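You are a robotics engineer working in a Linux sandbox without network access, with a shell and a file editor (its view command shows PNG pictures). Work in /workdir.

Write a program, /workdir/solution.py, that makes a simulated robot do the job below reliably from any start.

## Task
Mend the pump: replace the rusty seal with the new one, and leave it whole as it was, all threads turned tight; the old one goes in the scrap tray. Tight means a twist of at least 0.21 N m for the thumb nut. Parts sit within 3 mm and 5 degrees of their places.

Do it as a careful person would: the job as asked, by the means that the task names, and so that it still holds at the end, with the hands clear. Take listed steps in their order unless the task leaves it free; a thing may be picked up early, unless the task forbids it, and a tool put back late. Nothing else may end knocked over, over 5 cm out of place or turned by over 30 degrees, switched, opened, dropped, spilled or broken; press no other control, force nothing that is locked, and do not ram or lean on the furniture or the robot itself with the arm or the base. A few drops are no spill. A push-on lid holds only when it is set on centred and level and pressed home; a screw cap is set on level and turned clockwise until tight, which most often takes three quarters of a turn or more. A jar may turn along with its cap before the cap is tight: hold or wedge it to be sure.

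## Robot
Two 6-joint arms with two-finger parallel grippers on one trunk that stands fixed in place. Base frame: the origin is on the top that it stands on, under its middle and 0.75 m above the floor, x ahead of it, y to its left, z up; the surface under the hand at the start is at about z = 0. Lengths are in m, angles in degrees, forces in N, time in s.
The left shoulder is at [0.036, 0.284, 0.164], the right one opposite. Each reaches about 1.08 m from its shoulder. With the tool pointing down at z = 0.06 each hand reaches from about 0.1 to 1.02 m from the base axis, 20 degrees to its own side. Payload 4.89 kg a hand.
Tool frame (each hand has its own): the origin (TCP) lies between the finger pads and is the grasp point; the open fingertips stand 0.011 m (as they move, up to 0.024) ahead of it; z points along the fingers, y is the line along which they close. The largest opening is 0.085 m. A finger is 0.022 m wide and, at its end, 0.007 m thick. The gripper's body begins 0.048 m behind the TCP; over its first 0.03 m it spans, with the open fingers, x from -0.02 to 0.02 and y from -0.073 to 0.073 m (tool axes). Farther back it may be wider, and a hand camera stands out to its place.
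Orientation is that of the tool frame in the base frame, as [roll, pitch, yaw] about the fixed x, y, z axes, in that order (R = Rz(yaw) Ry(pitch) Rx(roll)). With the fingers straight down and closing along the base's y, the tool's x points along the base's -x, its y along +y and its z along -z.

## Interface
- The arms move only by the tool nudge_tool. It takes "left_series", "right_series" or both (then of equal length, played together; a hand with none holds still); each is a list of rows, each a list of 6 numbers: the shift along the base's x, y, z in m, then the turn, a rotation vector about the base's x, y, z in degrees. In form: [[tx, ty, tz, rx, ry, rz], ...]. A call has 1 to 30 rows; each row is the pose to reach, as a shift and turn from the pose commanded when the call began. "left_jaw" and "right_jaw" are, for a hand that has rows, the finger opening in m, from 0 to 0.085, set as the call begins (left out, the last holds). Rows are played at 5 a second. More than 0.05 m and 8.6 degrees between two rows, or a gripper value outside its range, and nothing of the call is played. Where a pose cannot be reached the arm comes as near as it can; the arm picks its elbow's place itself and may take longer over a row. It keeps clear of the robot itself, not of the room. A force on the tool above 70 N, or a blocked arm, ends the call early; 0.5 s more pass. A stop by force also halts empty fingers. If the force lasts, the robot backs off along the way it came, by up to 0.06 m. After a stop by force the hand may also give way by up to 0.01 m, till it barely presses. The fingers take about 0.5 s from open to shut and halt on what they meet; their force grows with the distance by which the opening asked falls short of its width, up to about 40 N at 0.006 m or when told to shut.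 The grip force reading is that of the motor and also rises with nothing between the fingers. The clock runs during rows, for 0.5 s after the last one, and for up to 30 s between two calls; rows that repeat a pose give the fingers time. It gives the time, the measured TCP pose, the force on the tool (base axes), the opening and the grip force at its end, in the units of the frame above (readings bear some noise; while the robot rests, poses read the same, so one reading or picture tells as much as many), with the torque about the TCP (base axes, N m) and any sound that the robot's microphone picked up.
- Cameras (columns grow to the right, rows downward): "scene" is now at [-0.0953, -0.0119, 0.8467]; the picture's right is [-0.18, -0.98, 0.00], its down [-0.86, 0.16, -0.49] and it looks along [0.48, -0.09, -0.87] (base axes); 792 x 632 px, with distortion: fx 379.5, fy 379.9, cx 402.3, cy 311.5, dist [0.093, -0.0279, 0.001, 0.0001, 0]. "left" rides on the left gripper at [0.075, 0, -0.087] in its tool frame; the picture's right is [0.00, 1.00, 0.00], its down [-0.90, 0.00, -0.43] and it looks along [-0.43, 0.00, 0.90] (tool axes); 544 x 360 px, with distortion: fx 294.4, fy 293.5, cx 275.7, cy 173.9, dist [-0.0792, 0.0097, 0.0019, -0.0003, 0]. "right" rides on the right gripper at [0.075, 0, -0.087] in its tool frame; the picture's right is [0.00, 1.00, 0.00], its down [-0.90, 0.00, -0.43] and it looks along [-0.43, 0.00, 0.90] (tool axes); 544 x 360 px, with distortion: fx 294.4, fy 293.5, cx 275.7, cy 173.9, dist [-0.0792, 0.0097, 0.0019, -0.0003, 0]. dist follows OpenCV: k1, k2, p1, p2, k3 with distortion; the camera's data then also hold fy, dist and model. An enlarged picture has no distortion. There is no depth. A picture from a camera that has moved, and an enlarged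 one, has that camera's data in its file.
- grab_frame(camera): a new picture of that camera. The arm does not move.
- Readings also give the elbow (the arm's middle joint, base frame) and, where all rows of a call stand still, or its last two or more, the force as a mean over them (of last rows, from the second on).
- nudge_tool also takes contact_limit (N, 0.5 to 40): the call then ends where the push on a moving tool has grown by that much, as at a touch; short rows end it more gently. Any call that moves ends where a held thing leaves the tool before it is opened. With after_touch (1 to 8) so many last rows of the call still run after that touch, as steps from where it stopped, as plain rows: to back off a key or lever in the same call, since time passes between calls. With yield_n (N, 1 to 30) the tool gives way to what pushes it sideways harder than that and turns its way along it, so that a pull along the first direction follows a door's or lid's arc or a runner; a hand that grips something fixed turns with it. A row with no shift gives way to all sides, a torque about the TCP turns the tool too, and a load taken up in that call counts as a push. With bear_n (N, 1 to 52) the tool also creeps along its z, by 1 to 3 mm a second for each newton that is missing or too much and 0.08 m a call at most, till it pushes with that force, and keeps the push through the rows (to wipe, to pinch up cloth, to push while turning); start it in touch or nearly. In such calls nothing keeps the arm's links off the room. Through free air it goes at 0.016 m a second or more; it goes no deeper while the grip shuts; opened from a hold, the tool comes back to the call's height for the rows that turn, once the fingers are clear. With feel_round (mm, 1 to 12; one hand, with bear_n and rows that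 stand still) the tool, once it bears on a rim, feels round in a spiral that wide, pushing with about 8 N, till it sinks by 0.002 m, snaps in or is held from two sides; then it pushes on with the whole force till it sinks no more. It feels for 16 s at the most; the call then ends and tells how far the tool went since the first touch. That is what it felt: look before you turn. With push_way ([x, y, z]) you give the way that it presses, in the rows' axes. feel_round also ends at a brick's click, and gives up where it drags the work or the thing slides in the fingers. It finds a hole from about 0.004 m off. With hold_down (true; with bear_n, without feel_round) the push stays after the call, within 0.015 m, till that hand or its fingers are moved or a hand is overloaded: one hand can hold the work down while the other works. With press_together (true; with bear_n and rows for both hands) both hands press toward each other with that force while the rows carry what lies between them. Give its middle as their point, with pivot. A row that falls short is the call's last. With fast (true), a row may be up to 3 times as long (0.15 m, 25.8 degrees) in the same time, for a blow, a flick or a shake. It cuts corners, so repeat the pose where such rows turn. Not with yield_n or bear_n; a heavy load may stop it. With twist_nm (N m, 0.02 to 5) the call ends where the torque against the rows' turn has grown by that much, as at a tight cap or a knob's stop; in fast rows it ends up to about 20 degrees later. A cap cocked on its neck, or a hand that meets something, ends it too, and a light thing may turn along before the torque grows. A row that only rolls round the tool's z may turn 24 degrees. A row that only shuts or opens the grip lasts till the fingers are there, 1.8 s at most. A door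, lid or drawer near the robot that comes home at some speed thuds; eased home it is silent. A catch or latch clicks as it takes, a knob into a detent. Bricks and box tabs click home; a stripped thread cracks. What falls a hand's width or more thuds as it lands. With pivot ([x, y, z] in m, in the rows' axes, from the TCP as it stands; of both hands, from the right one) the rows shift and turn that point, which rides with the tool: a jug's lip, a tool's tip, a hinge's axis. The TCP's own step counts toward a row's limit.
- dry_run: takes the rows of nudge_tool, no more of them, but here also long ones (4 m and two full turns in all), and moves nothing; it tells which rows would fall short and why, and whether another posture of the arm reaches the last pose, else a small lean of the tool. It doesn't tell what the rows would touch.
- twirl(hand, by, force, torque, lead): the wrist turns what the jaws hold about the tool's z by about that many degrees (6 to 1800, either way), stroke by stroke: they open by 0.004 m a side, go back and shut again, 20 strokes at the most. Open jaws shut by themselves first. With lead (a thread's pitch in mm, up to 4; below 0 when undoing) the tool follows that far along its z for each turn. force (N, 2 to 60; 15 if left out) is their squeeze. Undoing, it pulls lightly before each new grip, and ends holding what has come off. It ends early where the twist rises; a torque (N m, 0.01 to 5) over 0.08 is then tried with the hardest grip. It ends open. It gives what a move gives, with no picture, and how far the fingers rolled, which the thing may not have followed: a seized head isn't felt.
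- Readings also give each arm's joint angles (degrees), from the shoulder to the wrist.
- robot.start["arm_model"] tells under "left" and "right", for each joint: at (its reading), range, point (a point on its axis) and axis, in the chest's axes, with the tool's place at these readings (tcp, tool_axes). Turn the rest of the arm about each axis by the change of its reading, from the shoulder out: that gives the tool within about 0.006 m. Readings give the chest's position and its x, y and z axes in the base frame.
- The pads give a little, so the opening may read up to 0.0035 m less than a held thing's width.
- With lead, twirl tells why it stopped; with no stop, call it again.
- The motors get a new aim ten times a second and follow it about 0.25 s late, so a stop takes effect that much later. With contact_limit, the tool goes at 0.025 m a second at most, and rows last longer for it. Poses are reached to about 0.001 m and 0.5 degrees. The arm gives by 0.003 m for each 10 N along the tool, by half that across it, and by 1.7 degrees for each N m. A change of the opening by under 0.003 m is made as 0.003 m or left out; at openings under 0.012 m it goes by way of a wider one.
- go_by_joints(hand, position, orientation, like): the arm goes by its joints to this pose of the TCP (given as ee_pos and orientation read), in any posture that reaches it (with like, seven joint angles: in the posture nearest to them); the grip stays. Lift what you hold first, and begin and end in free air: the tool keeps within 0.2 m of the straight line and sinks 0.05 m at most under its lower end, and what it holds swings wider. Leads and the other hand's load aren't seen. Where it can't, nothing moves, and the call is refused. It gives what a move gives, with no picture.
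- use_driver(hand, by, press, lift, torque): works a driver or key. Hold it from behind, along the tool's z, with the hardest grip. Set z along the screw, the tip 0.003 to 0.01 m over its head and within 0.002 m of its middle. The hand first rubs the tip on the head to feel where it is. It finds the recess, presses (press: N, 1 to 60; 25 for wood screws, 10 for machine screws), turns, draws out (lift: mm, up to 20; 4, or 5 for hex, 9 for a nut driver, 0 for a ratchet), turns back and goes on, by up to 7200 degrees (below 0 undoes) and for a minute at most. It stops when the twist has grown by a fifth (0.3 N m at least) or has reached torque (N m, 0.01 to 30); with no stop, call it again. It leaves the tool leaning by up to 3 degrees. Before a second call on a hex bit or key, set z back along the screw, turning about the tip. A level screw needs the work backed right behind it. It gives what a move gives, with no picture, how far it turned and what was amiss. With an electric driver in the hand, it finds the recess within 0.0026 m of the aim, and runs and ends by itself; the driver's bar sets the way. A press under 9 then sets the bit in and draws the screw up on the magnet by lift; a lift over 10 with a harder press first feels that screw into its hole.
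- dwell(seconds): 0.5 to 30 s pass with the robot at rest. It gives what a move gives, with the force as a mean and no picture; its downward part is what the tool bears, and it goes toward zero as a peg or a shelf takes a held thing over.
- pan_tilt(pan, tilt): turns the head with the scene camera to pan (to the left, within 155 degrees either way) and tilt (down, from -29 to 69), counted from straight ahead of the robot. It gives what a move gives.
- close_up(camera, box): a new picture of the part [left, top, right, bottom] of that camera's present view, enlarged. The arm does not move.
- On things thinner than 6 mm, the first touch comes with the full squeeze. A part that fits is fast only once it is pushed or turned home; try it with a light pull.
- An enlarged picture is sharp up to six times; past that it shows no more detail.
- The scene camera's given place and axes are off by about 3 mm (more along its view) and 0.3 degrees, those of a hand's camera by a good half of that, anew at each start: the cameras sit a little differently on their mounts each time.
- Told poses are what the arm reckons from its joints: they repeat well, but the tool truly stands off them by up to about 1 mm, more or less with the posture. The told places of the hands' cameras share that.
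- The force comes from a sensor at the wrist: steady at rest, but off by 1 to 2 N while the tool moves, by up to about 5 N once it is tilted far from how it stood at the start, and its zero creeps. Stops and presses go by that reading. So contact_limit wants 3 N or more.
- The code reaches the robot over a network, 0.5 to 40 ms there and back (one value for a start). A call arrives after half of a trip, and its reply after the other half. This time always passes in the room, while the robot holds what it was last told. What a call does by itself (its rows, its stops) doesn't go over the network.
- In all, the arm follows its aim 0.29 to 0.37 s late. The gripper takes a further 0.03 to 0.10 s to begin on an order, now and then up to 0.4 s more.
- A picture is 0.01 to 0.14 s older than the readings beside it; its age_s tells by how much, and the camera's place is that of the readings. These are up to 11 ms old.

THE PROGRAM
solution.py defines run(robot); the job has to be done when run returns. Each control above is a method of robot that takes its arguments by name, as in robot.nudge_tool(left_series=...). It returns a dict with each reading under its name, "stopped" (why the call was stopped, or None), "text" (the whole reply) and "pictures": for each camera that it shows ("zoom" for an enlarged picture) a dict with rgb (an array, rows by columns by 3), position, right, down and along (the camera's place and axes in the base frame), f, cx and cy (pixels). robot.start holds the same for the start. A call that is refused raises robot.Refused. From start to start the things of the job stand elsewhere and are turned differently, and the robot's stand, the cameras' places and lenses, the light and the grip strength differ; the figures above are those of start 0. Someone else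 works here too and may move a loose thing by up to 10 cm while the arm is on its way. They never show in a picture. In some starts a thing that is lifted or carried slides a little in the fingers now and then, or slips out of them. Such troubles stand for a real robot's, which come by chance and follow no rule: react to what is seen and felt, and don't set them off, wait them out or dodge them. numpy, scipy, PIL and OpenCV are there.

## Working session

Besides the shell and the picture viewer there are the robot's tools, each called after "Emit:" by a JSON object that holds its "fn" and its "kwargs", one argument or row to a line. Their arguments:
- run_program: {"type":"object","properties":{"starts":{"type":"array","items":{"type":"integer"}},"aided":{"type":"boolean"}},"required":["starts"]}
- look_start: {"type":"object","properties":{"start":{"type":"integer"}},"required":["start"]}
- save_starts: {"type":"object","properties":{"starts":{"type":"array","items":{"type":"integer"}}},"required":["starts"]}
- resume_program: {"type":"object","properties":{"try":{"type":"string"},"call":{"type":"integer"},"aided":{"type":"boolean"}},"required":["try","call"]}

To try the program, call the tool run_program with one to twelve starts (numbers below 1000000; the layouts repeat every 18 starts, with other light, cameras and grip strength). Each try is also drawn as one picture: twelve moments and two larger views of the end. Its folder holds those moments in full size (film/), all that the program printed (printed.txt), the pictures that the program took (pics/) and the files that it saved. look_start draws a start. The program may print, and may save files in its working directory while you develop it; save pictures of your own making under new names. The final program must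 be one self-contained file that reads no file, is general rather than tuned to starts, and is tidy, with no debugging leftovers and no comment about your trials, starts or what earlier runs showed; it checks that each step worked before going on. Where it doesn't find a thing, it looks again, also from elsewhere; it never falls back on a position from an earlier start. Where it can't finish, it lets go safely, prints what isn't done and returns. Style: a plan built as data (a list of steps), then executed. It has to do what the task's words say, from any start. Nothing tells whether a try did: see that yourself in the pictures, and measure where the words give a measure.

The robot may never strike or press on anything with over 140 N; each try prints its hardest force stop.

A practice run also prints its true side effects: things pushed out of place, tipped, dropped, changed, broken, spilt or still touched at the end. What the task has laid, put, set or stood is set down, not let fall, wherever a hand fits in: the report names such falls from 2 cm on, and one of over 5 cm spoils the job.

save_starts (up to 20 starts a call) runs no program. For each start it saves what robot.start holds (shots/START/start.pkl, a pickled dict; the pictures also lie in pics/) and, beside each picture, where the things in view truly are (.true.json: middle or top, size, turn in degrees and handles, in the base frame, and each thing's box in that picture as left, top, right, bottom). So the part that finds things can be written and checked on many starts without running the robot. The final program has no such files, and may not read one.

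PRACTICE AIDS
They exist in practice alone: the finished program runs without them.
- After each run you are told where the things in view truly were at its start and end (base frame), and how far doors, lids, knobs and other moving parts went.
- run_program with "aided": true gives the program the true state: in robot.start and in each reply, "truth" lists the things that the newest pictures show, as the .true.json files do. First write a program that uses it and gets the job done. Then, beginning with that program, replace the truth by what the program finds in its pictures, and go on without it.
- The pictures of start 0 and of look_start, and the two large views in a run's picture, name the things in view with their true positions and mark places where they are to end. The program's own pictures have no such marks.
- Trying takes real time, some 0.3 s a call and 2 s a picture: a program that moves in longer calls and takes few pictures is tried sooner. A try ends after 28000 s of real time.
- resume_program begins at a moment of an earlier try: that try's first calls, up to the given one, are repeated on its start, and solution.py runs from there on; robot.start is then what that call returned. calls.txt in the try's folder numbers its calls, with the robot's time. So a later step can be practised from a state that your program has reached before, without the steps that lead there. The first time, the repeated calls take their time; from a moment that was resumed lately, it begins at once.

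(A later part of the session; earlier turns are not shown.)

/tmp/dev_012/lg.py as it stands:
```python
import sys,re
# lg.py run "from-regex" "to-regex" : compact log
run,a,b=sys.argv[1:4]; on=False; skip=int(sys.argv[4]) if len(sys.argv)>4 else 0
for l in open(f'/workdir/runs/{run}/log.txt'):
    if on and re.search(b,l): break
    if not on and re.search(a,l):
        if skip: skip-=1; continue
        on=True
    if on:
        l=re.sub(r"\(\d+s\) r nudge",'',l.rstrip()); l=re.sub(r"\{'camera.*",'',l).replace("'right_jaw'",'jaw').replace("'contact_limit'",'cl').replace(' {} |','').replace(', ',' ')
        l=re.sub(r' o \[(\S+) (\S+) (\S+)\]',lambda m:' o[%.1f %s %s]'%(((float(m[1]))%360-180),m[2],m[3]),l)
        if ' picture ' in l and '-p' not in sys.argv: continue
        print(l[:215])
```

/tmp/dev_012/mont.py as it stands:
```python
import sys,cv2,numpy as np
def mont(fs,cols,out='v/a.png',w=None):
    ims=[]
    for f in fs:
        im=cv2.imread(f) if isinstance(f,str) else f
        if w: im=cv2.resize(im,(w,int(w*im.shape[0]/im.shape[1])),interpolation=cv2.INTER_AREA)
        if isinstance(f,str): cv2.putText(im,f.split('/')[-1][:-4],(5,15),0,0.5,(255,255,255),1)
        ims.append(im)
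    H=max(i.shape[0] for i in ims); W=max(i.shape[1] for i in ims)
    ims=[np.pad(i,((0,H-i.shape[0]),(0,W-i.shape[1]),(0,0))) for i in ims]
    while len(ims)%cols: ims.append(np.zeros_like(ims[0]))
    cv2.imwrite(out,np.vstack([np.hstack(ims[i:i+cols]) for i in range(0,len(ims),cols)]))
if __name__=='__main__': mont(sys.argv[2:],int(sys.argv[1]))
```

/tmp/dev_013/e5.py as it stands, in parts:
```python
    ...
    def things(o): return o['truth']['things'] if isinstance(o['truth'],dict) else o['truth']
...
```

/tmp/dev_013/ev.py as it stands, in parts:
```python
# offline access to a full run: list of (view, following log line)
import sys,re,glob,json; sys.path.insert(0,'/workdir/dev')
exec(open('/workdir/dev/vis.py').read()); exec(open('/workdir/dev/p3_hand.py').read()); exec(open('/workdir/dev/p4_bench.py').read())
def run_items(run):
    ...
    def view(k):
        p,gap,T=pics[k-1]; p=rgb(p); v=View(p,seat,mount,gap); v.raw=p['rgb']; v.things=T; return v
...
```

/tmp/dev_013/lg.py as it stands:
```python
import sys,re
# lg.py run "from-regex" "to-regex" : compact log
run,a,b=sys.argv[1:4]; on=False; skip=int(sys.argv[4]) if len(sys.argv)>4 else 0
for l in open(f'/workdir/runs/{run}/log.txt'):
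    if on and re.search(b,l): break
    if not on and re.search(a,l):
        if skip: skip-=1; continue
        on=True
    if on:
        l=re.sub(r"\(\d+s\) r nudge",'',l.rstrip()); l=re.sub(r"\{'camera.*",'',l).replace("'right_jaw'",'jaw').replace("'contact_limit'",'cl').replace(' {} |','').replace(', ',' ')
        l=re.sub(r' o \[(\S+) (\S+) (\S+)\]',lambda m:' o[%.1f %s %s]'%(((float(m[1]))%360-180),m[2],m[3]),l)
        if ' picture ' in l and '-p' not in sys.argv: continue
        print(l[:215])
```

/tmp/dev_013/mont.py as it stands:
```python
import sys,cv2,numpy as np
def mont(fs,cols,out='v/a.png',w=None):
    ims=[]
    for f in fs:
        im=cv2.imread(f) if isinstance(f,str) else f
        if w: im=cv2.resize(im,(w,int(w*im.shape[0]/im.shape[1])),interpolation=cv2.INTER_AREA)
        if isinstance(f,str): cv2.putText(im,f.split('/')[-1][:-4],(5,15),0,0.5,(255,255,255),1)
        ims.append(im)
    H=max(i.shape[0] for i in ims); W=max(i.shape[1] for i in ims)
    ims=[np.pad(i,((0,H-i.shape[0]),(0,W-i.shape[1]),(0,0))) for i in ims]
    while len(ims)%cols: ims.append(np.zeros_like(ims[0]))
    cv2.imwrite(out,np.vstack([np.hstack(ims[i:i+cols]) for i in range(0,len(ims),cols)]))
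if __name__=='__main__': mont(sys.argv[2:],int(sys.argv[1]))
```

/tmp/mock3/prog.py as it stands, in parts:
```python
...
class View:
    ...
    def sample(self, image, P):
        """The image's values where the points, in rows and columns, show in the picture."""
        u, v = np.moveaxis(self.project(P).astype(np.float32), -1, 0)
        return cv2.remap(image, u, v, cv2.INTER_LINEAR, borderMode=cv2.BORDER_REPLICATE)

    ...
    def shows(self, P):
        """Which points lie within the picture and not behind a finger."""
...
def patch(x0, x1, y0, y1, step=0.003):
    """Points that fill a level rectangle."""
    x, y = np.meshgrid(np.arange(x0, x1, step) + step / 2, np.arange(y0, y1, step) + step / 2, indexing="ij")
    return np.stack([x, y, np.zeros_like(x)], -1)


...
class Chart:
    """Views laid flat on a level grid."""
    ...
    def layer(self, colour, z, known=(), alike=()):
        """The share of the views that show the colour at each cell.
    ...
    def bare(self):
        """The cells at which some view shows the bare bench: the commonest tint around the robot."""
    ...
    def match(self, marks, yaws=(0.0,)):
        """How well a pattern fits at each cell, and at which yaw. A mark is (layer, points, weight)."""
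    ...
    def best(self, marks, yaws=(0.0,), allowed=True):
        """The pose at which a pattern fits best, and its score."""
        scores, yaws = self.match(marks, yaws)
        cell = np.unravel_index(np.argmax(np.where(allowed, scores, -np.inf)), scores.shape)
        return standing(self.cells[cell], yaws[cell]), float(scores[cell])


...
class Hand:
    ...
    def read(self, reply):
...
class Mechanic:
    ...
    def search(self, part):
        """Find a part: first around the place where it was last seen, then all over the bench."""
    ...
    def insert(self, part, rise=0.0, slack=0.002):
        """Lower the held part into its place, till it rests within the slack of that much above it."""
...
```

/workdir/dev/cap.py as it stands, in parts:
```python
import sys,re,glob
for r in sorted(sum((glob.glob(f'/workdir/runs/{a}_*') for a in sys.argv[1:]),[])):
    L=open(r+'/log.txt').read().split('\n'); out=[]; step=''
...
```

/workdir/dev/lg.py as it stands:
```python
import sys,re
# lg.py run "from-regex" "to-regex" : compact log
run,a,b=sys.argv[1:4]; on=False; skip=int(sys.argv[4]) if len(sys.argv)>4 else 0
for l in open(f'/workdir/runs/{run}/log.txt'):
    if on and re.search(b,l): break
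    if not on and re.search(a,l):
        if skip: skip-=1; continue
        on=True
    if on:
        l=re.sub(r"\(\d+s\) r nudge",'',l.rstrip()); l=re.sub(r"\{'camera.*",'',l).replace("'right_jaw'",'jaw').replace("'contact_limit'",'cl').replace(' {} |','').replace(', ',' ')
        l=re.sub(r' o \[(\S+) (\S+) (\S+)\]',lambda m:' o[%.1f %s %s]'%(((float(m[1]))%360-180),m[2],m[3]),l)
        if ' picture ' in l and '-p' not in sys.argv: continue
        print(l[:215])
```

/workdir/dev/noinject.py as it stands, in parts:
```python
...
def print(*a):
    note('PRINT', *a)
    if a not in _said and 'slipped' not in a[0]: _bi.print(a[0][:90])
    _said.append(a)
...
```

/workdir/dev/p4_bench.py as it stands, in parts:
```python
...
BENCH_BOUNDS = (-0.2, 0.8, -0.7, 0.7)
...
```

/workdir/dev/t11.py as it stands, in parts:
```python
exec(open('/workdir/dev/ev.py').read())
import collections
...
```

View /workdir/v/a.png

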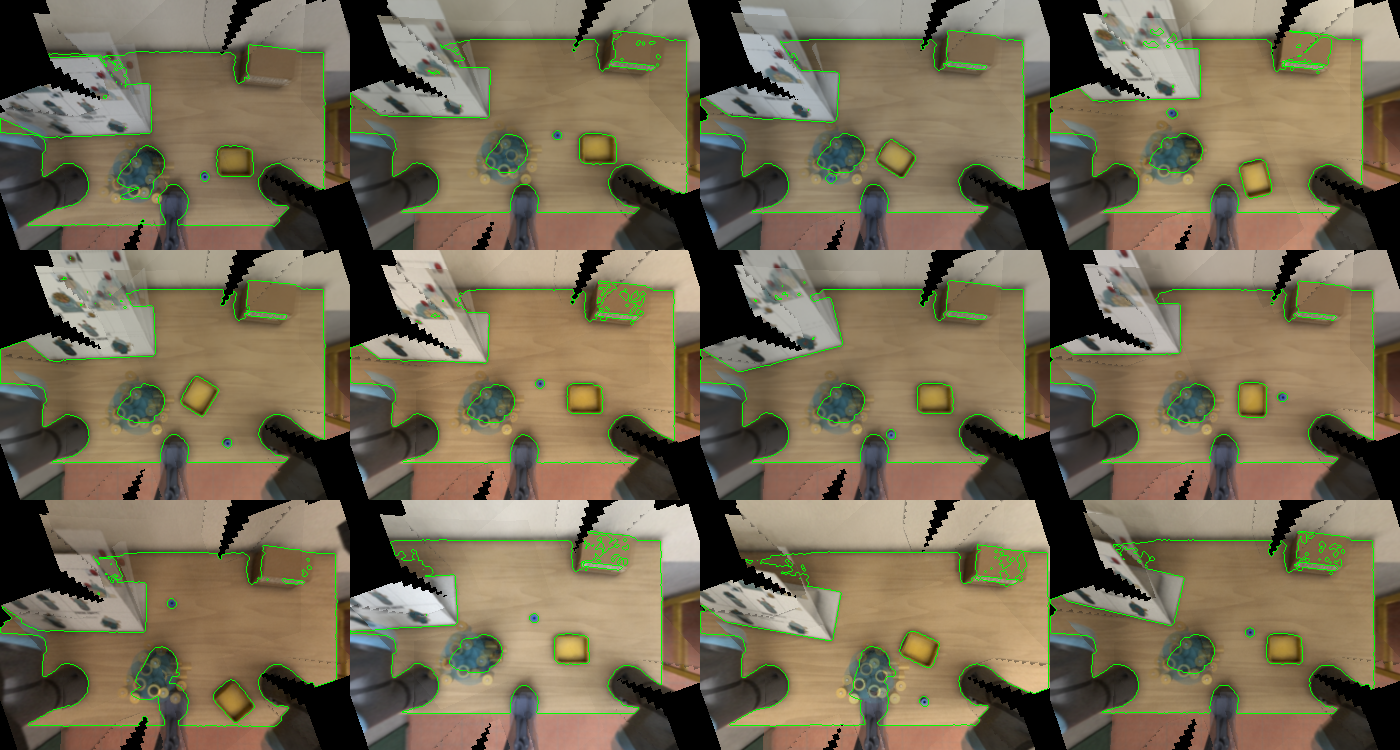

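```bash
cd /workdir; python dev/lg.py 015_start215 "STEP.*screw nut 3 tight" "PRINT" | cut -c1-230 | grep -v "dry (" | tail -22; echo; python dev/lg.py 015_start201 "STEP.*unscrew nut 3" "STEP.*cover" | cut -c1-200 | grep -v "dry (" | tail -62 | head -50
```

```text
   confirm nut 3 True [393.9 -162.3 0.0] tilt 0.0 yaw 130.6 share 0.83 n 100 col 1.00 TRUE [0.394 -0.162 0.008] tilt 0 yaw -113.0
  #795 t=1118 n=1 {jaw: 0.0} | p [0.3938 -0.1624 0.0275] o[0.1 -0.1 -180.0] F [-0.7 -0.7 2.5] T [0.03 0.03 0.02] gap 0.026 41.7 q6 19.2
   confirm nut 3 True [393.9 -162.2 0.0] tilt 0.0 yaw 130.6 share 0.82 n 83 col 0.99 TRUE [0.394 -0.162 0.008] tilt 0 yaw -113.0
   grasped nut 3 [-0.1 0.3 28.0] tilt 179.8
  #797 t=1120 n=10 {cl: 15} | p [0.3934 -0.1624 0.0768] o[0.2 -0.1 -180.0] F [-0.2 -0.2 -1.4] T [0.01 -0.02 -0.01] gap 0.026 42.3 q6 19.2
   chose [163.0 46.4 196.5] yaw 34 lean 0 dry 195
  #800 t=1122 n=6 p [0.3937 -0.1625 0.2594] o[0.2 -0.1 -180.0] F [0.3 -0.4 -1.1] T [0.03 0.05 -0.01] gap 0.026 41.8 q6 19.2
  #801 t=1128 n=22 p [0.2187 -0.0035 0.2593] o[0.0 0.2 -17.0] F [0.3 -0.9 -1.4] T [0.12 0.02 -0.01] gap 0.026 41.4 q6 -111.5
  #802 t=1130 n=8 p [0.1629 0.0465 0.259] o[-0.1 0.0 34.3] F [-0.2 -0.6 -1.0] T [0.09 -0.03 0.0] gap 0.026 41.4 q6 -153.0
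  #803 t=1131 n=2 p [0.1632 0.0469 0.2349] o[-0.1 0.0 34.3] F [0.0 -0.2 -0.2] T [0.01 0.0 0.02] gap 0.026 42.0 q6 -153.0
   grip nut 3 SLID [-0.0 0.2 31.4] tilt 179.7 steady 0.16 slid 0.90 n 83 slid at [-0.0 0.2 31.4] world [163.2 46.8 203.8] TRUE [0.164 0.047 0.212] tilt 0 yaw 102.0
   chose [369.8 -98.2 31.4] yaw 180 lean 0 dry 197
  #807 t=1132 n=2 p [0.1631 0.0466 0.2597] o[-0.1 0.1 34.3] F [0.1 0.0 -1.0] T [-0.03 0.01 0.0] gap 0.026 41.5 q6 -153.0
  #808 t=1136 n=19 p [0.3139 -0.0591 0.2595] o[0.1 0.1 -122.4] F [-0.2 -0.5 -1.0] T [0.04 -0.02 0.0] gap 0.026 41.4 q6 -20.4
  #809 t=1139 n=8 p [0.3699 -0.0976 0.2592] o[0.0 0.3 179.9] F [-0.2 -0.3 -1.1] T [0.01 -0.03 0.01] gap 0.026 41.6 q6 28.8
  #810 t=1141 n=6 p [0.3694 -0.0986 0.0813] o[0.0 0.3 -180.0] F [0.0 -0.2 -0.7] T [0.02 0.0 0.01] gap 0.026 41.4 q6 28.7
   grip nut 3  [0.0 0.1 31.4] tilt 179.6 steady 0.84 slid 0.88 n 79 slid at [-0.0 0.1 31.9] world [369.5 -98.7 50.0] TRUE [0.37 -0.099 0.059] tilt 0 yaw -113.0
  #812 t=1143 n=8 {cl: 5} | p [0.3699 -0.0985 0.0417] o[0.0 0.3 -180.0] F [0.1 -0.5 -1.0] T [0.05 0.02 0.02] gap 0.026 41.5 q6 28.7
  #813 t=1145 n=11 {cl: 4} | p [0.3697 -0.0988 0.0307] o[0.0 0.3 -180.0] F [0.2 -0.7 0.2] T [0.1 -0.01 0.02] gap 0.026 41.7 q6 28.7 STOP stopped in row 8 (right hand): the force on the tool changed by as much as was
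  #814 t=1146 n=1 {jaw: 0.0413} | p [0.3697 -0.0988 0.0307] o[0.0 0.3 -180.0] F [0.2 -0.3 -0.4] T [0.03 0.01 0.02] gap 0.0412 0.1 q6 28.7
  #815 t=1148 n=5 p [0.3699 -0.0985 0.0906] o[0.0 0.3 -180.0] F [-0.3 -0.7 -0.8] T [0.09 -0.04 -0.01] gap 0.0412 0.1 q6 28.7
   confirm nut 3 True [369.2 -98.6 0.0] tilt 0.0 yaw 130.7 share 0.87 n 105 col 1.00 TRUE [0.37 -0.099 0.008] tilt 0 yaw -113.0

  #177 t=310 n=1 {jaw: 0.0363} | p [0.165 0.0961 0.1929] o[0.1 0.2 51.6] F [-0.2 -0.6 -1.0] T [0.11 -0.01 0.02] gap 0.0363 0.0 q6 -167.9
  #178 t=313 n=16 p [0.1645 0.096 0.1927] o[0.1 0.2 75.7] F [-1.0 -0.8 -0.2] T [0.12 -0.15 0.01] gap 0.0363 0.1 q6 168.1
  #179 t=317 n=16 {jaw: 0.0} | p [0.1641 0.0959 0.1941] o[0.2 -0.1 51.8] F [-0.5 -0.2 -1.0] T [0.08 -0.11 -0.02] gap 0.0273 37.8 q6 -168.0
  #180 t=318 n=1 {jaw: 0.0363} | p [0.1641 0.0959 0.1941] o[0.2 -0.1 51.8] F [-0.5 -0.5 -1.1] T [0.08 -0.09 0.01] gap 0.0363 0.0 q6 -168.0
  #181 t=322 n=16 p [0.1644 0.0959 0.1939] o[-0.2 0.2 75.7] F [-0.2 -1.2 -0.5] T [0.16 -0.03 0.03] gap 0.0363 0.0 q6 168.2
  #182 t=326 n=16 {jaw: 0.0} | p [0.1638 0.0959 0.1951] o[0.0 0.3 52.0] F [-3.2 -0.2 1.5] T [-0.17 -0.23 -0.02] gap 0.0261 37.8 q6 -168.2
  #183 t=327 n=2 p [0.1638 0.0958 0.1951] o[0.1 0.2 52.0] F [-3.2 -0.2 0.4] T [-0.01 -0.1 0.02] gap 0.0261 37.8 q6 -168.2
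  #184 t=328 n=3 p [0.1638 0.0958 0.1952] o[0.2 0.2 51.9] F [-2.7 -0.5 -2.9] T [0.0 -0.09 0.0] gap 0.0261 37.3 q6 -168.2
  #185 t=330 n=10 {cl: 15} | p [0.1638 0.0958 0.1952] o[0.2 0.3 52.0] F [-0.8 -0.5 -0.4] T [0.06 -0.05 0.01] gap 0.0261 38.3 q6 -168.2 STOP stopped in row 3 (right hand): the force on the tool changed
  #186 t=331 n=1 {jaw: 0.0413} | p [0.1647 0.0961 0.1952] o[0.2 0.3 52.0] F [-0.2 -0.7 0.4] T [0.1 -0.05 0.01] gap 0.0413 0.0 q6 -168.3
  #187 t=332 n=5 p [0.1647 0.0958 0.2555] o[0.2 0.3 52.0] F [-0.6 -0.8 -0.5] T [0.11 -0.1 0.0] gap 0.0413 0.0 q6 -168.3
PRINT unscrew nut 3: the nut 3 is stuck
  #190 t=333 n=2 p [0.1647 0.0958 0.2595] o[0.2 0.3 52.0] F [-0.6 -0.6 -0.3] T [0.08 -0.06 0.0] gap 0.0413 0.0 q6 -168.3
  #191 t=338 n=20 p [0.1935 0.1473 0.2603] o[-0.1 -0.3 -107.2] F [0.0 -1.0 -0.3] T [0.13 -0.01 0.01] gap 0.0413 0.1 q6 -9.3
  #192 t=339 n=2 p [0.1949 0.1499 0.2603] o[-0.1 -0.3 -114.9] F [-0.1 -0.6 -0.1] T [0.09 -0.01 0.02] gap 0.0413 0.1 q6 -1.7
  #193 t=340 n=1 {jaw: 0.085} | p [0.1949 0.1499 0.2603] o[-0.1 -0.3 -114.9] F [-0.3 -0.8 -0.2] T [0.11 -0.04 0.02] gap 0.0846 0.0 q6 -1.7
  #197 t=344 n=18 p [0.195 0.1495 0.2602] o[0.0 -0.2 114.8] F [-0.5 -1.0 -0.6] T [0.11 -0.1 0.01] gap 0.0846 0.0 q6 128.6
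   pump True [195.1 149.5] yaw 0.14 share 0.68 worst 0.63 n 1941 views 2
STEP unscrew nut 3
  #201 t=346 n=2 p [0.1949 0.1494 0.3003] o[0.0 -0.2 114.9] F [-0.6 -0.6 -1.1] T [0.08 -0.08 -0.01] gap 0.0846 0.1 q6 128.5
  #202 t=348 n=3 p [0.1639 0.0958 0.3003] o[0.0 0.2 109.8] F [0.2 -0.2 -0.4] T [0.04 0.03 0.02] gap 0.0846 0.1 q6 134.1
  #206 t=351 n=13 p [0.1637 0.0957 0.2998] o[0.0 0.1 -159.8] F [-0.5 -0.4 -0.2] T [0.07 -0.07 0.0] gap 0.0846 0.0 q6 43.7
  #210 t=354 n=13 p [0.1637 0.0957 0.2997] o[-0.2 0.1 -70.2] F [-0.4 -0.2 0.0] T [0.03 -0.07 0.01] gap 0.0846 0.1 q6 -46.0
  #214 t=357 n=13 p [0.1636 0.0957 0.2998] o[0.0 0.1 20.1] F [-0.1 -0.7 -0.4] T [0.1 -0.03 0.01] gap 0.0846 0.1 q6 -136.3
   sightings nut 3 [[164.6 95.0 186.0] [554.5 -215.5 10.0] [194.5 24.5 10.0]]
   chose [126.9 95.0 289.4] yaw 180 lean 20 dry 48
  #219 t=363 n=22 p [0.134 0.095 0.2999] o[10.1 13.0 -142.0] F [-0.4 -1.2 -1.1] T [0.17 -0.11 0.05] gap 0.0846 0.1 q6 36.9
  #220 t=365 n=6 p [0.1266 0.0945 0.2996] o[0.3 19.9 -179.9] F [-0.5 -0.7 -0.1] T [0.09 -0.09 0.01] gap 0.0846 0.1 q6 75.8
  #221 t=366 n=2 {jaw: 0.085} | p [0.1271 0.0947 0.2897] o[0.3 19.9 -179.8] F [-0.8 0.5 -0.4] T [-0.07 -0.11 -0.01] gap 0.0846 0.1 q6 75.7
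   chose [183.4 62.4 289.4] yaw -60 lean 20 dry 51
  #226 t=371 n=20 p [0.1835 0.0628 0.2893] o[-0.2 19.9 -60.1] F [-0.7 -0.4 0.0] T [0.03 -0.12 -0.02] gap 0.0846 0.1 q6 -68.2
   chose [195.4 116.6 289.4] yaw 35 lean 20 dry 54
  #231 t=374 n=13 p [0.1955 0.1166 0.2897] o[-0.3 19.9 34.7] F [-0.9 -1.2 0.1] T [0.14 -0.14 0.01] gap 0.0846 0.0 q6 -157.6
   confirm nut 3 True [164.4 95.8 168.0] tilt 1.1 yaw 0.6 share 0.71 n 303 col 0.94 TRUE [0.164 0.096 0.176] tilt 0 yaw 119.0
  #234 t=382 n=2 p [0.1953 0.1166 0.2949] o[-0.3 19.9 34.6] F [-1.2 -0.8 -0.4] T [0.09 -0.15 0.02] gap 0.0846 0.1 q6 -157.6
  #235 t=386 n=21 p [0.1792 0.1065 0.2944] o[-2.8 -9.1 -128.2] F [-0.5 -0.1 -0.7] T [0.02 -0.06 0.03] gap 0.0846 0.0 q6 9.0
  #236 t=391 n=21 p [0.1645 0.0954 0.2945] o[-0.2 0.1 75.8] F [-0.7 -0.3 -0.3] T [0.04 -0.1 0.01] gap 0.0846 0.0 q6 168.0
  #237 t=392 n=1 {jaw: 0.0413} | p [0.1644 0.0954 0.2944] o[-0.2 0.1 75.9] F [-0.5 -0.2 -0.4] T [0.03 -0.08 0.02] gap 0.0417 0.1 q6 168.0
   confirm nut 3 True [164.5 95.6 168.0] tilt 1.1 yaw 0.7 share 0.83 n 101 col 0.89 TRUE [0.164 0.096 0.176] tilt 0 yaw 119.0
  #239 t=394 n=3 p [0.164 0.0958 0.2345] o[0.1 -0.1 75.9] F [0.0 -0.5 0.1] T [0.06 -0.03 0.01] gap 0.0417 0.0 q6 167.9
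   confirm nut 3 True [164.3 95.8 168.0] tilt 1.1 yaw 0.7 share 0.80 n 100 col 0.87 TRUE [0.164 0.096 0.176] tilt 0 yaw 119.0
  #241 t=396 n=10 {cl: 6} | p [0.164 0.096 0.1954] o[0.1 -0.1 75.9] F [-0.5 -0.8 0.5] T [0.13 -0.08 0.03] gap 0.0417 0.0 q6 167.9
   confirm nut 3 True [164.5 96.0 168.0] tilt 1.1 yaw 0.6 share 0.79 n 100 col 0.86 TRUE [0.164 0.096 0.176] tilt 0 yaw 119.0
  #243 t=400 n=16 {jaw: 0.0} | p [0.1642 0.0959 0.1961] o[0.2 0.2 51.9] F [-0.5 -0.3 -0.7] T [0.03 -0.06 0.01] gap 0.0281 37.5 q6 -168.2
  #244 t=401 n=2 p [0.1641 0.0959 0.196] o[0.1 0.2 51.8] F [-0.4 0.1 -0.8] T [-0.02 -0.05 0.01] gap 0.0281 37.4 q6 -168.1
  #245 t=403 n=3 p [0.1642 0.0959 0.1988] o[0.1 0.2 51.8] F [-0.6 -1.1 -1.0] T [0.14 -0.1 0.01] gap 0.0281 38.2 q6 -168.1
  #246 t=405 n=10 {cl: 15} | p [0.1639 0.0959 0.2487] o[0.1 0.2 51.8] F [-0.3 -0.7 -1.1] T [0.1 -0.05 -0.01] gap 0.0281 37.6 q6 -168.1
   chose [394.0 -162.0 27.0] yaw 180 lean 0 dry 58
  #249 t=410 n=22 p [0.3223 -0.0813 0.2487] o[0.1 -0.2 -106.5] F [-0.7 -0.5 -0.7] T [0.06 -0.08 0.0] gap 0.0281 38.1 q6 -39.3
  #250 t=413 n=11 p [0.3944 -0.162 0.2486] o[0.2 0.1 180.0] F [-1.4 -0.2 -1.1] T [0.02 -0.2 0.01] gap 0.0281 37.8 q6 19.3
```

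```bash
cd /workdir; python - <<'E'
import re,glob,collections
S=collections.defaultdict(list); odd=[]
for r in sorted(glob.glob('runs/01[0-5]_*')):
    try: L=open(r+'/log.txt').read().split('\n')
    except: continue
    g0=None; gap=None
    for i,l in enumerate(L):
        m=re.search(r' gap (\S+) (\S+)',l)
        if m and l.startswith('  #'): gap=float(m[1])
        if 'grasped' in l: g0=gap
        m=re.match(r'   grip (.*?) (SLID)? *\[.*steady (\S+) slid (\S+) n (\d+)',l)
        if m:
            name=re.sub(r' \d','',m[1]); S[name].append(max(float(m[3]),float(m[4])))
            if m[2] or max(float(m[3]),float(m[4]))<0.5: odd.append((r[5:],name,m[2],m[3],m[4],m[5],g0,gap))
import numpy as np
for k,v in S.items(): print(k,len(v),np.percentile(v,[0,1,5,50]).round(2))
for o in odd: print(*o)
# comes_off
out=[]
for r in sorted(glob.glob('runs/01[35]_*')):
    L=open(r+'/log.txt').read().split('\n')
    def pf(l):
        m=re.search(r'\| p \[\S+, \S+, (\S+)\].* F \[\S+, \S+, (\S+)\].* gap (\S+) (\S+)',l); return m and (float(m[1])*1000,float(m[2]),float(m[3]),float(m[4]))
    for i,l in enumerate(L[:-1]):
        if 'n=2 {} ' in l and 'n=3 {}' in L[i+1] and pf(l)[3]>20 and pf(L[i+1]) and abs(pf(L[i+1])[0]-pf(l)[0])<4:
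            a,b=pf(l),pf(L[i+1]); out.append((round(b[0]-a[0],1),round(a[1]-b[1],1),'cap' if a[2]<0.022 else ''))
print(sorted(out))
E
```

```text
nut 301 [0.62 0.83 0.84 0.89]
cover 57 [0.58 0.65 0.72 0.76]
diffuser 62 [0.63 0.64 0.67 0.72]
shaft cap 80 [0.41 0.43 0.72 0.79]
impeller 59 [0.74 0.75 0.76 0.8 ]
rusty seal 28 [0.67 0.68 0.69 0.76]
new seal 43 [0.63 0.63 0.65 0.74]
013_start109 shaft cap SLID 0.43 0.79 73 0.0199 0.0195
013_start112 shaft cap SLID 0.31 0.77 73 0.02 0.02
013_start112 shaft cap SLID 0.31 0.80 73 0.02 0.02
013_start115 nut SLID 0.56 0.88 78 None 0.0259
013_start115 nut SLID 0.69 0.86 100 None 0.028
013_start115 nut SLID 0.66 0.88 79 None 0.0259
013_start115 cover SLID 0.40 0.76 632 0.032 0.032
013_start117 cover SLID 0.39 0.58 629 0.032 0.032
013_start118 shaft cap SLID 0.41 0.81 73 0.0201 0.0201
013_start118 shaft cap SLID 0.39 0.79 73 0.0201 0.0201
013_start118 shaft cap SLID 0.29 0.74 73 0.0201 0.0201
013_start120 shaft cap SLID 0.26 0.78 73 0.0198 0.0198
013_start120 shaft cap SLID 0.27 0.74 73 0.0198 0.0198
013_start120 shaft cap SLID 0.39 0.78 73 0.0198 0.0198
013_start121 shaft cap SLID 0.30 0.74 73 0.02 0.02
013_start124 nut SLID 0.62 0.85 79 None 0.026
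014_start112 nut SLID 0.42 0.85 77 0.0281 0.0256
015_start200 cover SLID 0.39 0.76 633 0.0319 0.0319
015_start204 nut SLID 0.63 0.86 80 None 0.026
015_start215 shaft cap SLID 0.26 0.41 43 0.0196 0.0168
015_start215 shaft cap SLID 0.31 0.44 45 0.0196 0.0168
015_start215 nut SLID 0.16 0.90 83 0.026 0.026
[(0.0, 3.5, 'cap'), (0.0, 4.0, ''), (0.0, 4.5, ''), (0.0, 4.7, ''), (0.0, 4.7, ''), (0.0, 5.2, 'cap'), (0.0, 5.7, 'cap'), (0.0, 5.8, ''), (0.0, 5.8, 'cap'), (0.0, 6.0, ''), (0.0, 6.0, ''), (0.0, 6.0, 'cap'), (0.0, 6.1, ''), (0.0, 6.1, ''), (0.0, 6.1, ''), (0.0, 6.2, ''), (0.0, 6.2, ''), (0.0, 6.2, 'cap'), (0.0, 6.2, 'cap'), (0.0, 6.2, 'cap'), (0.0, 6.3, ''), (0.0, 6.3, ''), (0.0, 6.3, ''), (0.0, 6.3, ''), (0.0, 6.3, ''), (0.0, 6.3, ''), (0.0, 6.3, ''), (0.0, 6.3, 'cap'), (0.0, 6.3, 'cap'), (0.0, 6.3, 'cap'), (0.0, 6.3, 'cap'), (0.0, 6.4, ''), (0.0, 6.4, ''), (0.0, 6.4, ''), (0.0, 6.4, ''), (0.0, 6.4, ''), (0.0, 6.4, ''), (0.0, 6.4, ''), (0.0, 6.4, ''), (0.0, 6.4, ''), (0.0, 6.4, 'cap'), (0.0, 6.4, 'cap'), (0.0, 6.5, ''), (0.0, 6.5, ''), (0.0, 6.5, ''), (0.0, 6.5, ''), (0.0, 6.5, 'cap'), (0.0, 6.6, ''), (0.0, 6.6, ''), (0.0, 6.6, ''), (0.0, 6.6, ''), (0.0, 6.6, ''), (0.0, 6.6, ''), (0.0, 6.6, ''), (0.0, 6.7, ''), (0.0, 6.7, 'cap'), (0.0, 6.8, ''), (0.0, 6.9, ''), (0.0, 6.9, 'cap'), (0.0, 7.2, ''), (0.0, 9.1, ''), (0.0, 9.1, ''), (0.0, 9.1, ''), (0.0, 9.1, ''), (0.0, 9.2, ''), (0.0, 9.2, ''), (0.0, 9.3, ''), (0.0, 9.3, ''), (0.0, 9.5, ''), (0.0, 9.6, ''), (0.0, 9.6, ''), (0.0, 9.6, ''), (0.0, 9.7, ''), (0.0, 9.8, ''), (0.0, 9.8, ''), (0.0, 9.8, ''), (0.0, 10.3, ''), (0.1, 3.3, ''), (0.1, 6.2, ''), (0.1, 6.2, ''), (0.1, 6.3, ''), (0.1, 6.3, ''), (0.1, 6.3, ''), (0.1, 6.4, ''), (0.1, 6.4, 'cap'), (0.1, 6.5, 'cap'), (0.1, 9.2, ''), (0.1, 9.2, ''), (0.1, 9.4, ''), (0.1, 9.5, ''),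 (0.1, 9.6, ''), (0.2, -1.6, ''), (1.2, 1.2, 'cap'), (1.5, 0.2, 'cap'), (1.7, 0.4, ''), (1.7, 0.5, 'cap'), (1.8, 0.2, 'cap'), (1.8, 0.3, ''), (1.8, 0.4, ''), (1.8, 0.4, 'cap'), (1.8, 0.6, ''), (1.9, 0.3, ''), (1.9, 0.4, ''), (1.9, 0.5, ''), (1.9, 0.7, 'cap'), (1.9, 0.7, 'cap'), (1.9, 1.1, ''), (2.0, 0.5, 'cap'), (2.0, 0.9, ''), (2.1, -0.2, ''), (2.1, 0.3, 'cap'), (2.1, 0.8, ''), (2.2, 1.1, 'cap'), (2.2, 1.7, ''), (2.3, 0.6, ''), (2.3, 0.9, ''), (2.4, 0.6, ''), (2.4, 0.7, ''), (2.4, 0.8, ''), (2.4, 0.8, ''), (2.4, 0.9, ''), (2.4, 1.1, ''), (2.5, -0.2, ''), (2.5, 0.0, ''), (2.5, 0.1, ''), (2.5, 0.1, ''), (2.5, 0.3, ''), (2.5, 0.6, ''), (2.5, 0.7, ''), (2.5, 0.9, ''), (2.5, 1.0, ''), (2.5, 1.0, ''), (2.5, 1.3, ''), (2.6, -1.4, 'cap'), (2.6, 0.1, ''), (2.6, 0.1, ''), (2.6, 0.2, ''), (2.6, 0.2, ''), (2.6, 1.2, ''), (2.7, 0.3, ''), (2.7, 0.3, ''), (2.7, 0.3, ''), (2.7, 0.3, ''), (2.7, 0.3, ''), (2.7, 0.4, ''), (2.7, 0.6, ''), (2.7, 0.6, ''), (2.7, 0.8, ''), (2.7, 1.0, ''), (2.7, 1.1, ''), (2.7, 1.4, ''), (2.8, -0.7, ''), (2.8, 0.2, ''), (2.8, 0.2, ''), (2.8, 0.4, ''), (2.8, 0.4, ''), (2.8, 0.6, ''), (2.8, 0.7, ''), (2.8, 0.7, ''), (2.8, 0.7, ''), (2.8, 0.8, ''), (2.8, 0.8, ''), (2.8, 0.8, ''), (2.8, 0.9, ''), (2.8, 1.2, ''), (2.9, -0.6, ''), (2.9, 0.0, ''), (2.9, 0.0, ''), (2.9, 0.2, ''), (2.9, 0.6, ''), (2.9, 0.8, ''), (2.9, 0.9, ''), (2.9, 0.9, ''), (2.9, 0.9, ''), (2.9, 1.0, ''), (3.0, -1.4, ''), (3.0, -0.1, ''), (3.0, 0.1, ''), (3.0, 0.4, ''), (3.0, 0.6, ''), (3.0, 0.9, ''), (3.0, 0.9, ''), (3.0, 1.1, ''), (3.1, 0.2, ''), (3.1, 0.3, ''), (3.1, 1.1, ''), (3.3, 0.1, '')]
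```

```bash
cd /workdir; cat dev/harness.py | head -80; cat > dev/t12.py <<'E'
import sys; sys.path.insert(0,'/workdir/dev')
exec(open('/workdir/dev/ev.py').read())
import glob
from mont import mont
ims=[]
for r in sorted(sum((glob.glob(f'/workdir/runs/{a}_*') for a in sys.argv[1:]),[])):
    try: view,items=run_items(r.split('/')[-1])
    except Exception as e: print(r,e); continue
    V=[view(k) for k in (1,2,3,4)]
    T=[t for v in V for t in (v.things.values() if isinstance(v.things,dict) else v.things)]
    box=[t for t in T if 'spares' in str(t)][:1]
    ch=Chart(V,BENCH_BOUNDS,0.004); bare=ch.bare()
    wall=ch.cells[bare.sum(1)*ch.step>0.15,0,0].max()
    white=ch.layer('white',0.035)
    pose,score=ch.best([(white,patch(-0.008,0.008,-0.06,0.06),1),(white,patch(0.03,0.07,-0.08,0.08),-1),(white,patch(-0.06,-0.025,-0.08,0.08),-1)],np.arange(-30.,31,3),ch.cells[...,0]<wall-0.06)
    print(r[-12:],'wall %.3f'%wall,pose.p.round(3),round(pose.yaw),round(score,2),str(box)[:110])
    ims.append(cv2.cvtColor((white[::-1,::-1]*255).astype(np.uint8),cv2.COLOR_GRAY2BGR))
mont(ims[:12],4,out='/workdir/v/a.png')
E
python dev/t12.py 015 013
```

```text
# ================= development harness (not part of the final program)
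import pickle as _pickle, time as _time, traceback as _tb, builtins as _bi
_T0 = _time.time(); _LIMIT = 12000; _PICS = 520
def note(*a):
    with open('log.txt', 'a') as f: _bi.print(*a, file=f)
def _things(o):
    t = o.get('truth')
    return (t['things'] if isinstance(t, dict) else t) or []
class _Spy:
    def __init__(s, robot):
        s._r = robot; s.start = robot.start; s.Refused = robot.Refused; s.n = 0; s.pics = 0; s.dry = 0; s.truth = []; s.last = robot.start
        s._keep('start', {}, robot.start)
    def _keep(s, name, k, o):
        o = dict(o)
        if o.get('pictures'):
            o['pictures'] = {c: {a: b for a, b in p.items() if a != 'rgb'} for c, p in o['pictures'].items()}
        with open('replies.pkl', 'ab') as f: _pickle.dump((name, k, o), f)
    def __getattr__(s, name):
        fn = getattr(s._r, name)
        def call(**k):
            t = _time.time()
            if t - _T0 > _LIMIT or s.pics > _PICS: raise RuntimeError('dev limit')
            try: o = fn(**k)
            except s.Refused as e:
                note('  REFUSED', name, e); s._keep(name, k, {'refused': str(e)}); raise
            s.n += 1
            if name != 'dry_run': s._keep(name, k, o)
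            if 'time' in o: s.last = o
            if name in ('close_up', 'grab_frame'):
                s.pics += 1; s.truth = _things(o)
                note('  #%d picture %d %s %s' % (s.n, s.pics, name, k))
            elif name == 'dry_run':
                s.dry += 1
                for a in o:
                    if 'short' in a: note('  dry', str(o[a])[str(o[a]).find('('):][:150])
            else:
                h = k.get('hand') or ('left' if 'left_series' in k else 'right')
                rows = k.get(h + '_series', [])
                extra = {a: b for a, b in k.items() if 'series' not in a}
                snd = [l for l in o['text'].split('\n') if 'sound' in l or 'hear' in l]
                note('  #%d t=%.0f(%.0fs) %s %s n=%d %s | p %s o %s F %s T %s gap %s %s q6 %s%s%s' % (s.n, o['time'], _time.time() - t, h[0], name[:5], len(rows), extra, o[h + '_ee_pos'], o[h + '_orientation'], o[h + '_ft_force'], o[h + '_ft_torque'], o[h + '_finger_gap'], o[h + '_finger_force'], o[h + '_joint angles'][6], ' STOP ' + o['stopped'][:110] if o['stopped'] else '', ' ' + str(snd) if snd else ''))
            return o
        return call
_plain_run = run
def run(robot):
    try: _plain_run(_Spy(robot))
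    except Exception:
        note(_tb.format_exc()); _bi.print(_tb.format_exc()[-150:])
013_start109 wall 0.662 [-0.09   0.494  0.   ] 30 0.7 []
013_start112 wall 0.670 [-0.07   0.474  0.   ] 30 0.95 []
013_start114 wall 0.658 [-0.078  0.482  0.   ] 30 0.98 []
013_start115 wall 0.666 [-0.07   0.474  0.   ] 30 0.91 []
013_start116 wall 0.662 [-0.07  0.47  0.  ] 30 0.94 []
013_start117 wall 0.670 [-0.074  0.478  0.   ] 30 0.96 []
013_start118 wall 0.662 [-0.074  0.478  0.   ] 30 0.98 []
013_start120 wall 0.642 [-0.074  0.478  0.   ] 30 0.97 []
013_start121 wall 0.642 [-0.094  0.53   0.   ] 30 1.0 []
013_start123 wall 0.658 [-0.074  0.498  0.   ] 30 0.99 []
013_start124 wall 0.654 [ 0.514 -0.386  0.   ] -6 0.79 []
013_start125 wall 0.662 [-0.07   0.474  0.   ] 30 0.94 []
015_start198 wall 0.606 [-0.102  0.486  0.   ] 21 0.73 []
015_start199 wall 0.654 [ 0.514 -0.386  0.   ] -6 0.85 []
015_start200 wall 0.662 [ 0.514 -0.338  0.   ] -6 0.97 []
015_start201 wall 0.642 [-0.082  0.502  0.   ] 27 0.98 []
015_start203 wall 0.666 [-0.07  0.47  0.  ] 30 0.92 []
015_start204 wall 0.650 [-0.082  0.482  0.   ] 24 0.85 []
015_start205 wall 0.662 [-0.07   0.474  0.   ] 30 0.93 []
015_start208 wall 0.662 [-0.074  0.478  0.   ] 30 0.97 []
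015_start209 wall 0.598 [0.346 0.578 0.   ] -24 0.38 []
015_start211 wall 0.642 [ 0.514 -0.278  0.   ] -6 0.89 []
015_start212 wall 0.598 [0.474 0.374 0.   ] -30 0.59 []
015_start215 wall 0.654 [-0.074  0.478  0.   ] 30 0.99 []
```

View /workdir/v/a.png

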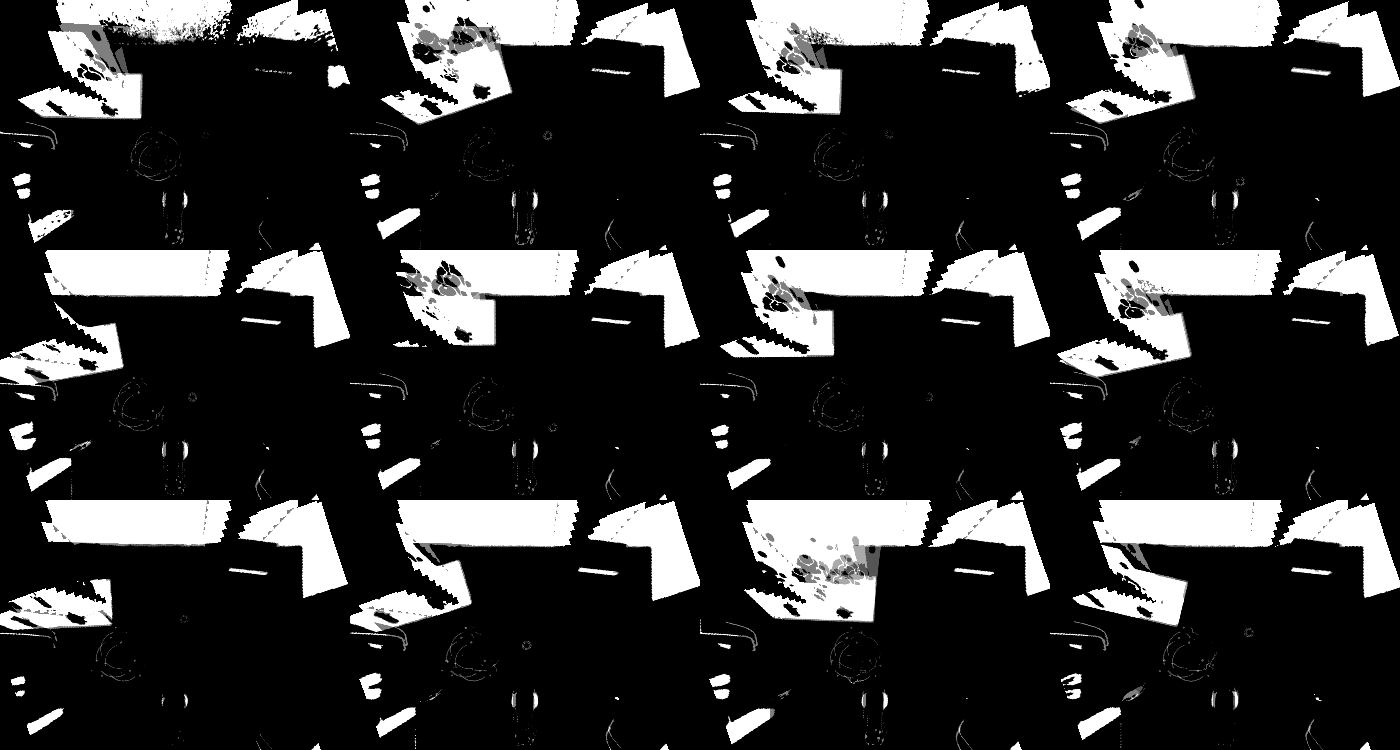

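```bash
cd /workdir; cat > dev/t12.py <<'E'
import sys; sys.path.insert(0,'/workdir/dev')
exec(open('/workdir/dev/ev.py').read())
import glob
for r in sorted(sum((glob.glob(f'/workdir/runs/{a}_*') for a in sys.argv[1:]),[])):
    try: view,items=run_items(r.split('/')[-1]); V=[view(k) for k in (1,2,3,4)]
    except Exception as e: print(r,e); continue
    ch=Chart(V,BENCH_BOUNDS,0.004); bare=ch.bare()
    wall=ch.cells[bare.sum(1)*ch.step>0.25,0,0].max()
    white=ch.layer('white',0.045); b=bare.astype(np.float32)
    pose,score=ch.best([(white,patch(-0.006,0.006,-0.06,0.06),1),(white,patch(0.03,0.07,-0.08,0.08),-1),(1-b,patch(-0.06,-0.025,-0.08,0.08),-1)],np.arange(-30.,31,3),np.abs(ch.cells[...,0]-(wall-0.14))<0.07)
    print(r[-12:],int(r.split('start')[1])%18,'wall %.3f'%wall,pose.p.round(3)[:2],round(pose.yaw),round(score,2))
E
python dev/t12.py 015 013 014 012 011
```

```text
s/011_start0 0 wall 0.594 [ 0.458 -0.334] -6 0.84
/011_start11 11 wall 0.590 [ 0.458 -0.378] -6 0.74
/011_start14 14 wall 0.590 [ 0.458 -0.43 ] -6 0.99
/011_start16 16 wall 0.642 [ 0.506 -0.394] -6 0.96
/011_start19 1 wall 0.642 [ 0.51  -0.374] -6 0.77
s/011_start2 2 wall 0.642 [ 0.506 -0.346] -6 0.86
s/011_start3 3 wall 0.638 [ 0.506 -0.278] -6 0.9
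/011_start30 12 wall 0.642 [ 0.506 -0.342] -6 0.97
/011_start33 15 wall 0.642 [ 0.51  -0.282] -6 0.91
s/011_start4 4 wall 0.642 [ 0.506 -0.342] -6 0.91
s/011_start5 5 wall 0.642 [ 0.506 -0.346] -6 0.96
s/011_start7 7 wall 0.642 [ 0.51  -0.326] -6 0.84
s/012_start0 0 wall 0.594 [ 0.458 -0.33 ] -6 0.84
/012_start11 11 wall 0.590 [ 0.458 -0.378] -6 0.73
/012_start14 14 wall 0.590 [ 0.458 -0.43 ] -6 0.98
s/012_start2 2 wall 0.642 [ 0.506 -0.346] -6 0.85
/012_start21 3 wall 0.638 [ 0.506 -0.286] -6 0.93
s/012_start5 5 wall 0.642 [ 0.506 -0.346] -6 0.97
013_start109 1 wall 0.642 [ 0.498 -0.626] -30 0.55
013_start112 4 wall 0.646 [ 0.506 -0.346] -6 0.77
013_start114 6 wall 0.642 [ 0.506 -0.334] -6 0.68
013_start115 7 wall 0.642 [ 0.506 -0.338] -6 0.94
013_start116 8 wall 0.642 [ 0.51 -0.33] -6 0.96
013_start117 9 wall 0.642 [ 0.51 -0.33] -6 0.94
013_start118 10 wall 0.642 [ 0.506 -0.342] -6 0.9
013_start120 12 wall 0.642 [ 0.506 -0.35 ] -6 0.75
013_start121 13 wall 0.642 [ 0.506 -0.294] -6 0.89
013_start123 15 wall 0.642 [ 0.506 -0.294] -6 0.99
013_start124 16 wall 0.642 [ 0.506 -0.39 ] -6 0.96
013_start125 17 wall 0.642 [ 0.51  -0.326] -6 0.97
014_start112 4 wall 0.646 [ 0.506 -0.346] -6 0.77
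014_start116 8 wall 0.642 [ 0.51  -0.326] -6 0.96
014_start117 9 wall 0.642 [ 0.51 -0.33] -6 0.94
014_start121 13 wall 0.642 [ 0.506 -0.294] -6 0.9
014_start123 15 wall 0.642 [ 0.506 -0.294] -6 0.98
s/014_start2 2 wall 0.642 [ 0.506 -0.35 ] -6 0.85
015_start198 0 wall 0.594 [ 0.458 -0.326] -6 0.86
015_start199 1 wall 0.642 [ 0.506 -0.398] -6 0.98
015_start200 2 wall 0.642 [ 0.51  -0.326] -6 1.0
015_start201 3 wall 0.642 [ 0.51  -0.278] -6 0.93
015_start203 5 wall 0.642 [ 0.51 -0.33] -6 0.92
015_start204 6 wall 0.642 [ 0.506 -0.346] -6 0.4
015_start205 7 wall 0.642 [ 0.51 -0.33] -6 0.98
015_start208 10 wall 0.642 [ 0.506 -0.342] -6 0.85
015_start209 11 wall 0.590 [ 0.482 -0.586] -21 0.19
015_start211 13 wall 0.638 [ 0.506 -0.286] -6 0.99
015_start212 14 wall 0.590 [ 0.458 -0.43 ] -6 0.67
015_start215 17 wall 0.638 [ 0.506 -0.33 ] -6 0.87
```

```bash
cd /workdir; python - <<'E'
import re,glob,collections,numpy as np
for r in sorted(glob.glob('runs/015_*')):
    S=collections.defaultdict(list)
    for l in open(r+'/log.txt'):
        m=re.match(r'   confirm (.*?) True.*share (\S+) n \d+ col (\S+)',l)
        if m: S[re.sub(r' \d','',m[1])].append((float(m[3]),float(m[2])))
    print(r[-3:],' | '.join('%s %.2f/%.2f'%(k[:5],min(a for a,b in v),min(b for a,b in v)) for k,v in sorted(S.items())))
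E
python - <<'E'
import sys; sys.path.insert(0,'/workdir/dev')
exec(open('/workdir/dev/ev.py').read())
import glob
for r in sorted(sum((glob.glob(f'/workdir/runs/{a}_*') for a in ('015','013','011')),[])):
    view,items=run_items(r.split('/')[-1]); v=view(1)
    ch=Chart([v],BENCH_BOUNDS,0.004); seen,t=v.shows(ch.cells),v.sample(v.tints,ch.cells)
    print(r[-12:],np.median(t[seen&(np.abs(ch.cells[...,0]-0.3)<0.25)],0).round(2),end='; ')
E
```

```text
198 cover 0.88/0.70 | diffu 0.97/0.71 | impel 0.98/0.71 | new s 0.54/0.75 | nut 0.85/0.73 | rusty 0.83/0.71 | shaft 0.88/0.63
199 cover 0.88/0.68 | diffu 0.93/0.65 | impel 0.94/0.67 | new s 0.84/0.72 | nut 0.85/0.73 | rusty 0.79/0.64 | shaft 0.86/0.62
200 cover 0.90/0.71 | diffu 0.95/0.68 | impel 0.98/0.71 | new s 0.71/0.74 | nut 0.85/0.73 | rusty 0.68/0.75 | shaft 0.89/0.56
201 cover 0.88/0.70 | diffu 0.92/0.67 | impel 0.98/0.70 | new s 0.60/0.74 | nut 0.85/0.71 | rusty 0.79/0.76 | shaft 0.89/0.61
203 cover 0.88/0.71 | diffu 0.45/0.70 | impel 0.99/0.70 | new s 0.32/0.74 | nut 0.86/0.73 | rusty 0.80/0.79 | shaft 0.89/0.63
204 cover 0.88/0.72 | diffu 0.68/0.70 | impel 0.98/0.71 | new s 0.74/0.77 | nut 0.84/0.73 | rusty 0.73/0.81 | shaft 0.89/0.63
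205 cover 0.88/0.70 | diffu 0.93/0.63 | impel 0.98/0.67 | new s 0.37/0.69 | nut 0.85/0.73 | rusty 0.84/0.77 | shaft 0.89/0.63
208 cover 0.88/0.71 | diffu 0.97/0.68 | impel 0.97/0.69 | new s 0.59/0.65 | nut 0.86/0.73 | rusty 0.83/0.76 | shaft 0.89/0.63
209 cover 0.91/0.69 | diffu 0.56/0.69 | impel 0.98/0.65 | new s 0.60/0.73 | nut 0.86/0.72 | rusty 0.62/0.76 | shaft 0.86/0.65
211 cover 0.88/0.67 | diffu 0.97/0.69 | impel 0.98/0.66 | new s 0.88/0.70 | nut 0.66/0.74 | rusty 0.78/0.75 | shaft 0.89/0.63
212 cover 0.88/0.73 | diffu 0.73/0.76 | impel 0.98/0.73 | new s 0.12/0.77 | nut 0.85/0.67 | rusty 0.74/0.80 | shaft 0.89/0.65
215 cover 0.91/0.70 | diffu 0.80/0.68 | impel 0.97/0.70 | new s 0.84/0.76 | nut 0.85/0.72 | rusty 0.73/0.80 | shaft 0.77/0.61
s/011_start0 [  0.15  -0.3  105.7 ]; /011_start11 [  0.18  -0.28 134.53]; /011_start14 [ 9.0000e-02 -2.4000e-01  1.2033e+02]; /011_start16 [  0.16  -0.3  116.26]; /011_start19 [  0.2   -0.33 111.28]; s/011_start2 [  0.19  -0.28 108.67]; s/011_start3 [  0.15  -0.31 141.69]; /011_start30 [  0.15  -0.29 114.08]; /011_start33 [  0.18  -0.31 112.92]; s/011_start4 [  0.17  -0.29 130.6 ]; s/011_start5 [  0.15  -0.25 147.38]; s/011_start7 [  0.19  -0.3  130.1 ]; 013_start109 [  0.22  -0.32 109.46]; 013_start112 [  0.16  -0.33 111.23]; 013_start114 [  0.2   -0.32 117.45]; 013_start115 [  0.15  -0.28 107.55]; 013_start116 [  0.16  -0.28 134.18]; 013_start117 [  0.17  -0.29 132.86]; 013_start118 [  0.18  -0.3  113.73]; 013_start120 [  0.2   -0.31 129.6 ]; 013_start121 [ 0.18 -0.27 89.72]; 013_start123 [  0.14  -0.27 122.28]; 013_start124 [  0.16  -0.3  110.75]; 013_start125 [  0.15  -0.23 118.85]; 015_start198 [  0.16  -0.25 101.09]; 015_start199 [  0.15  -0.3  109.51]; 015_start200 [  0.12  -0.22 119.97]; 015_start201 [  0.16  -0.31 134.64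]; 015_start203 [  0.17  -0.32 115.81]; 015_start204 [  0.21  -0.34 132.06]; 015_start205 [  0.16  -0.28 115.11]; 015_start208 [  0.19  -0.28 116.16]; 015_start209 [  0.24  -0.34 111.66]; 015_start211 [ 1.3000e-01 -2.3000e-01  1.5832e+02]; 015_start212 [  0.19  -0.33 129.71]; 015_start215 [  0.19  -0.32 115.81]; 
```

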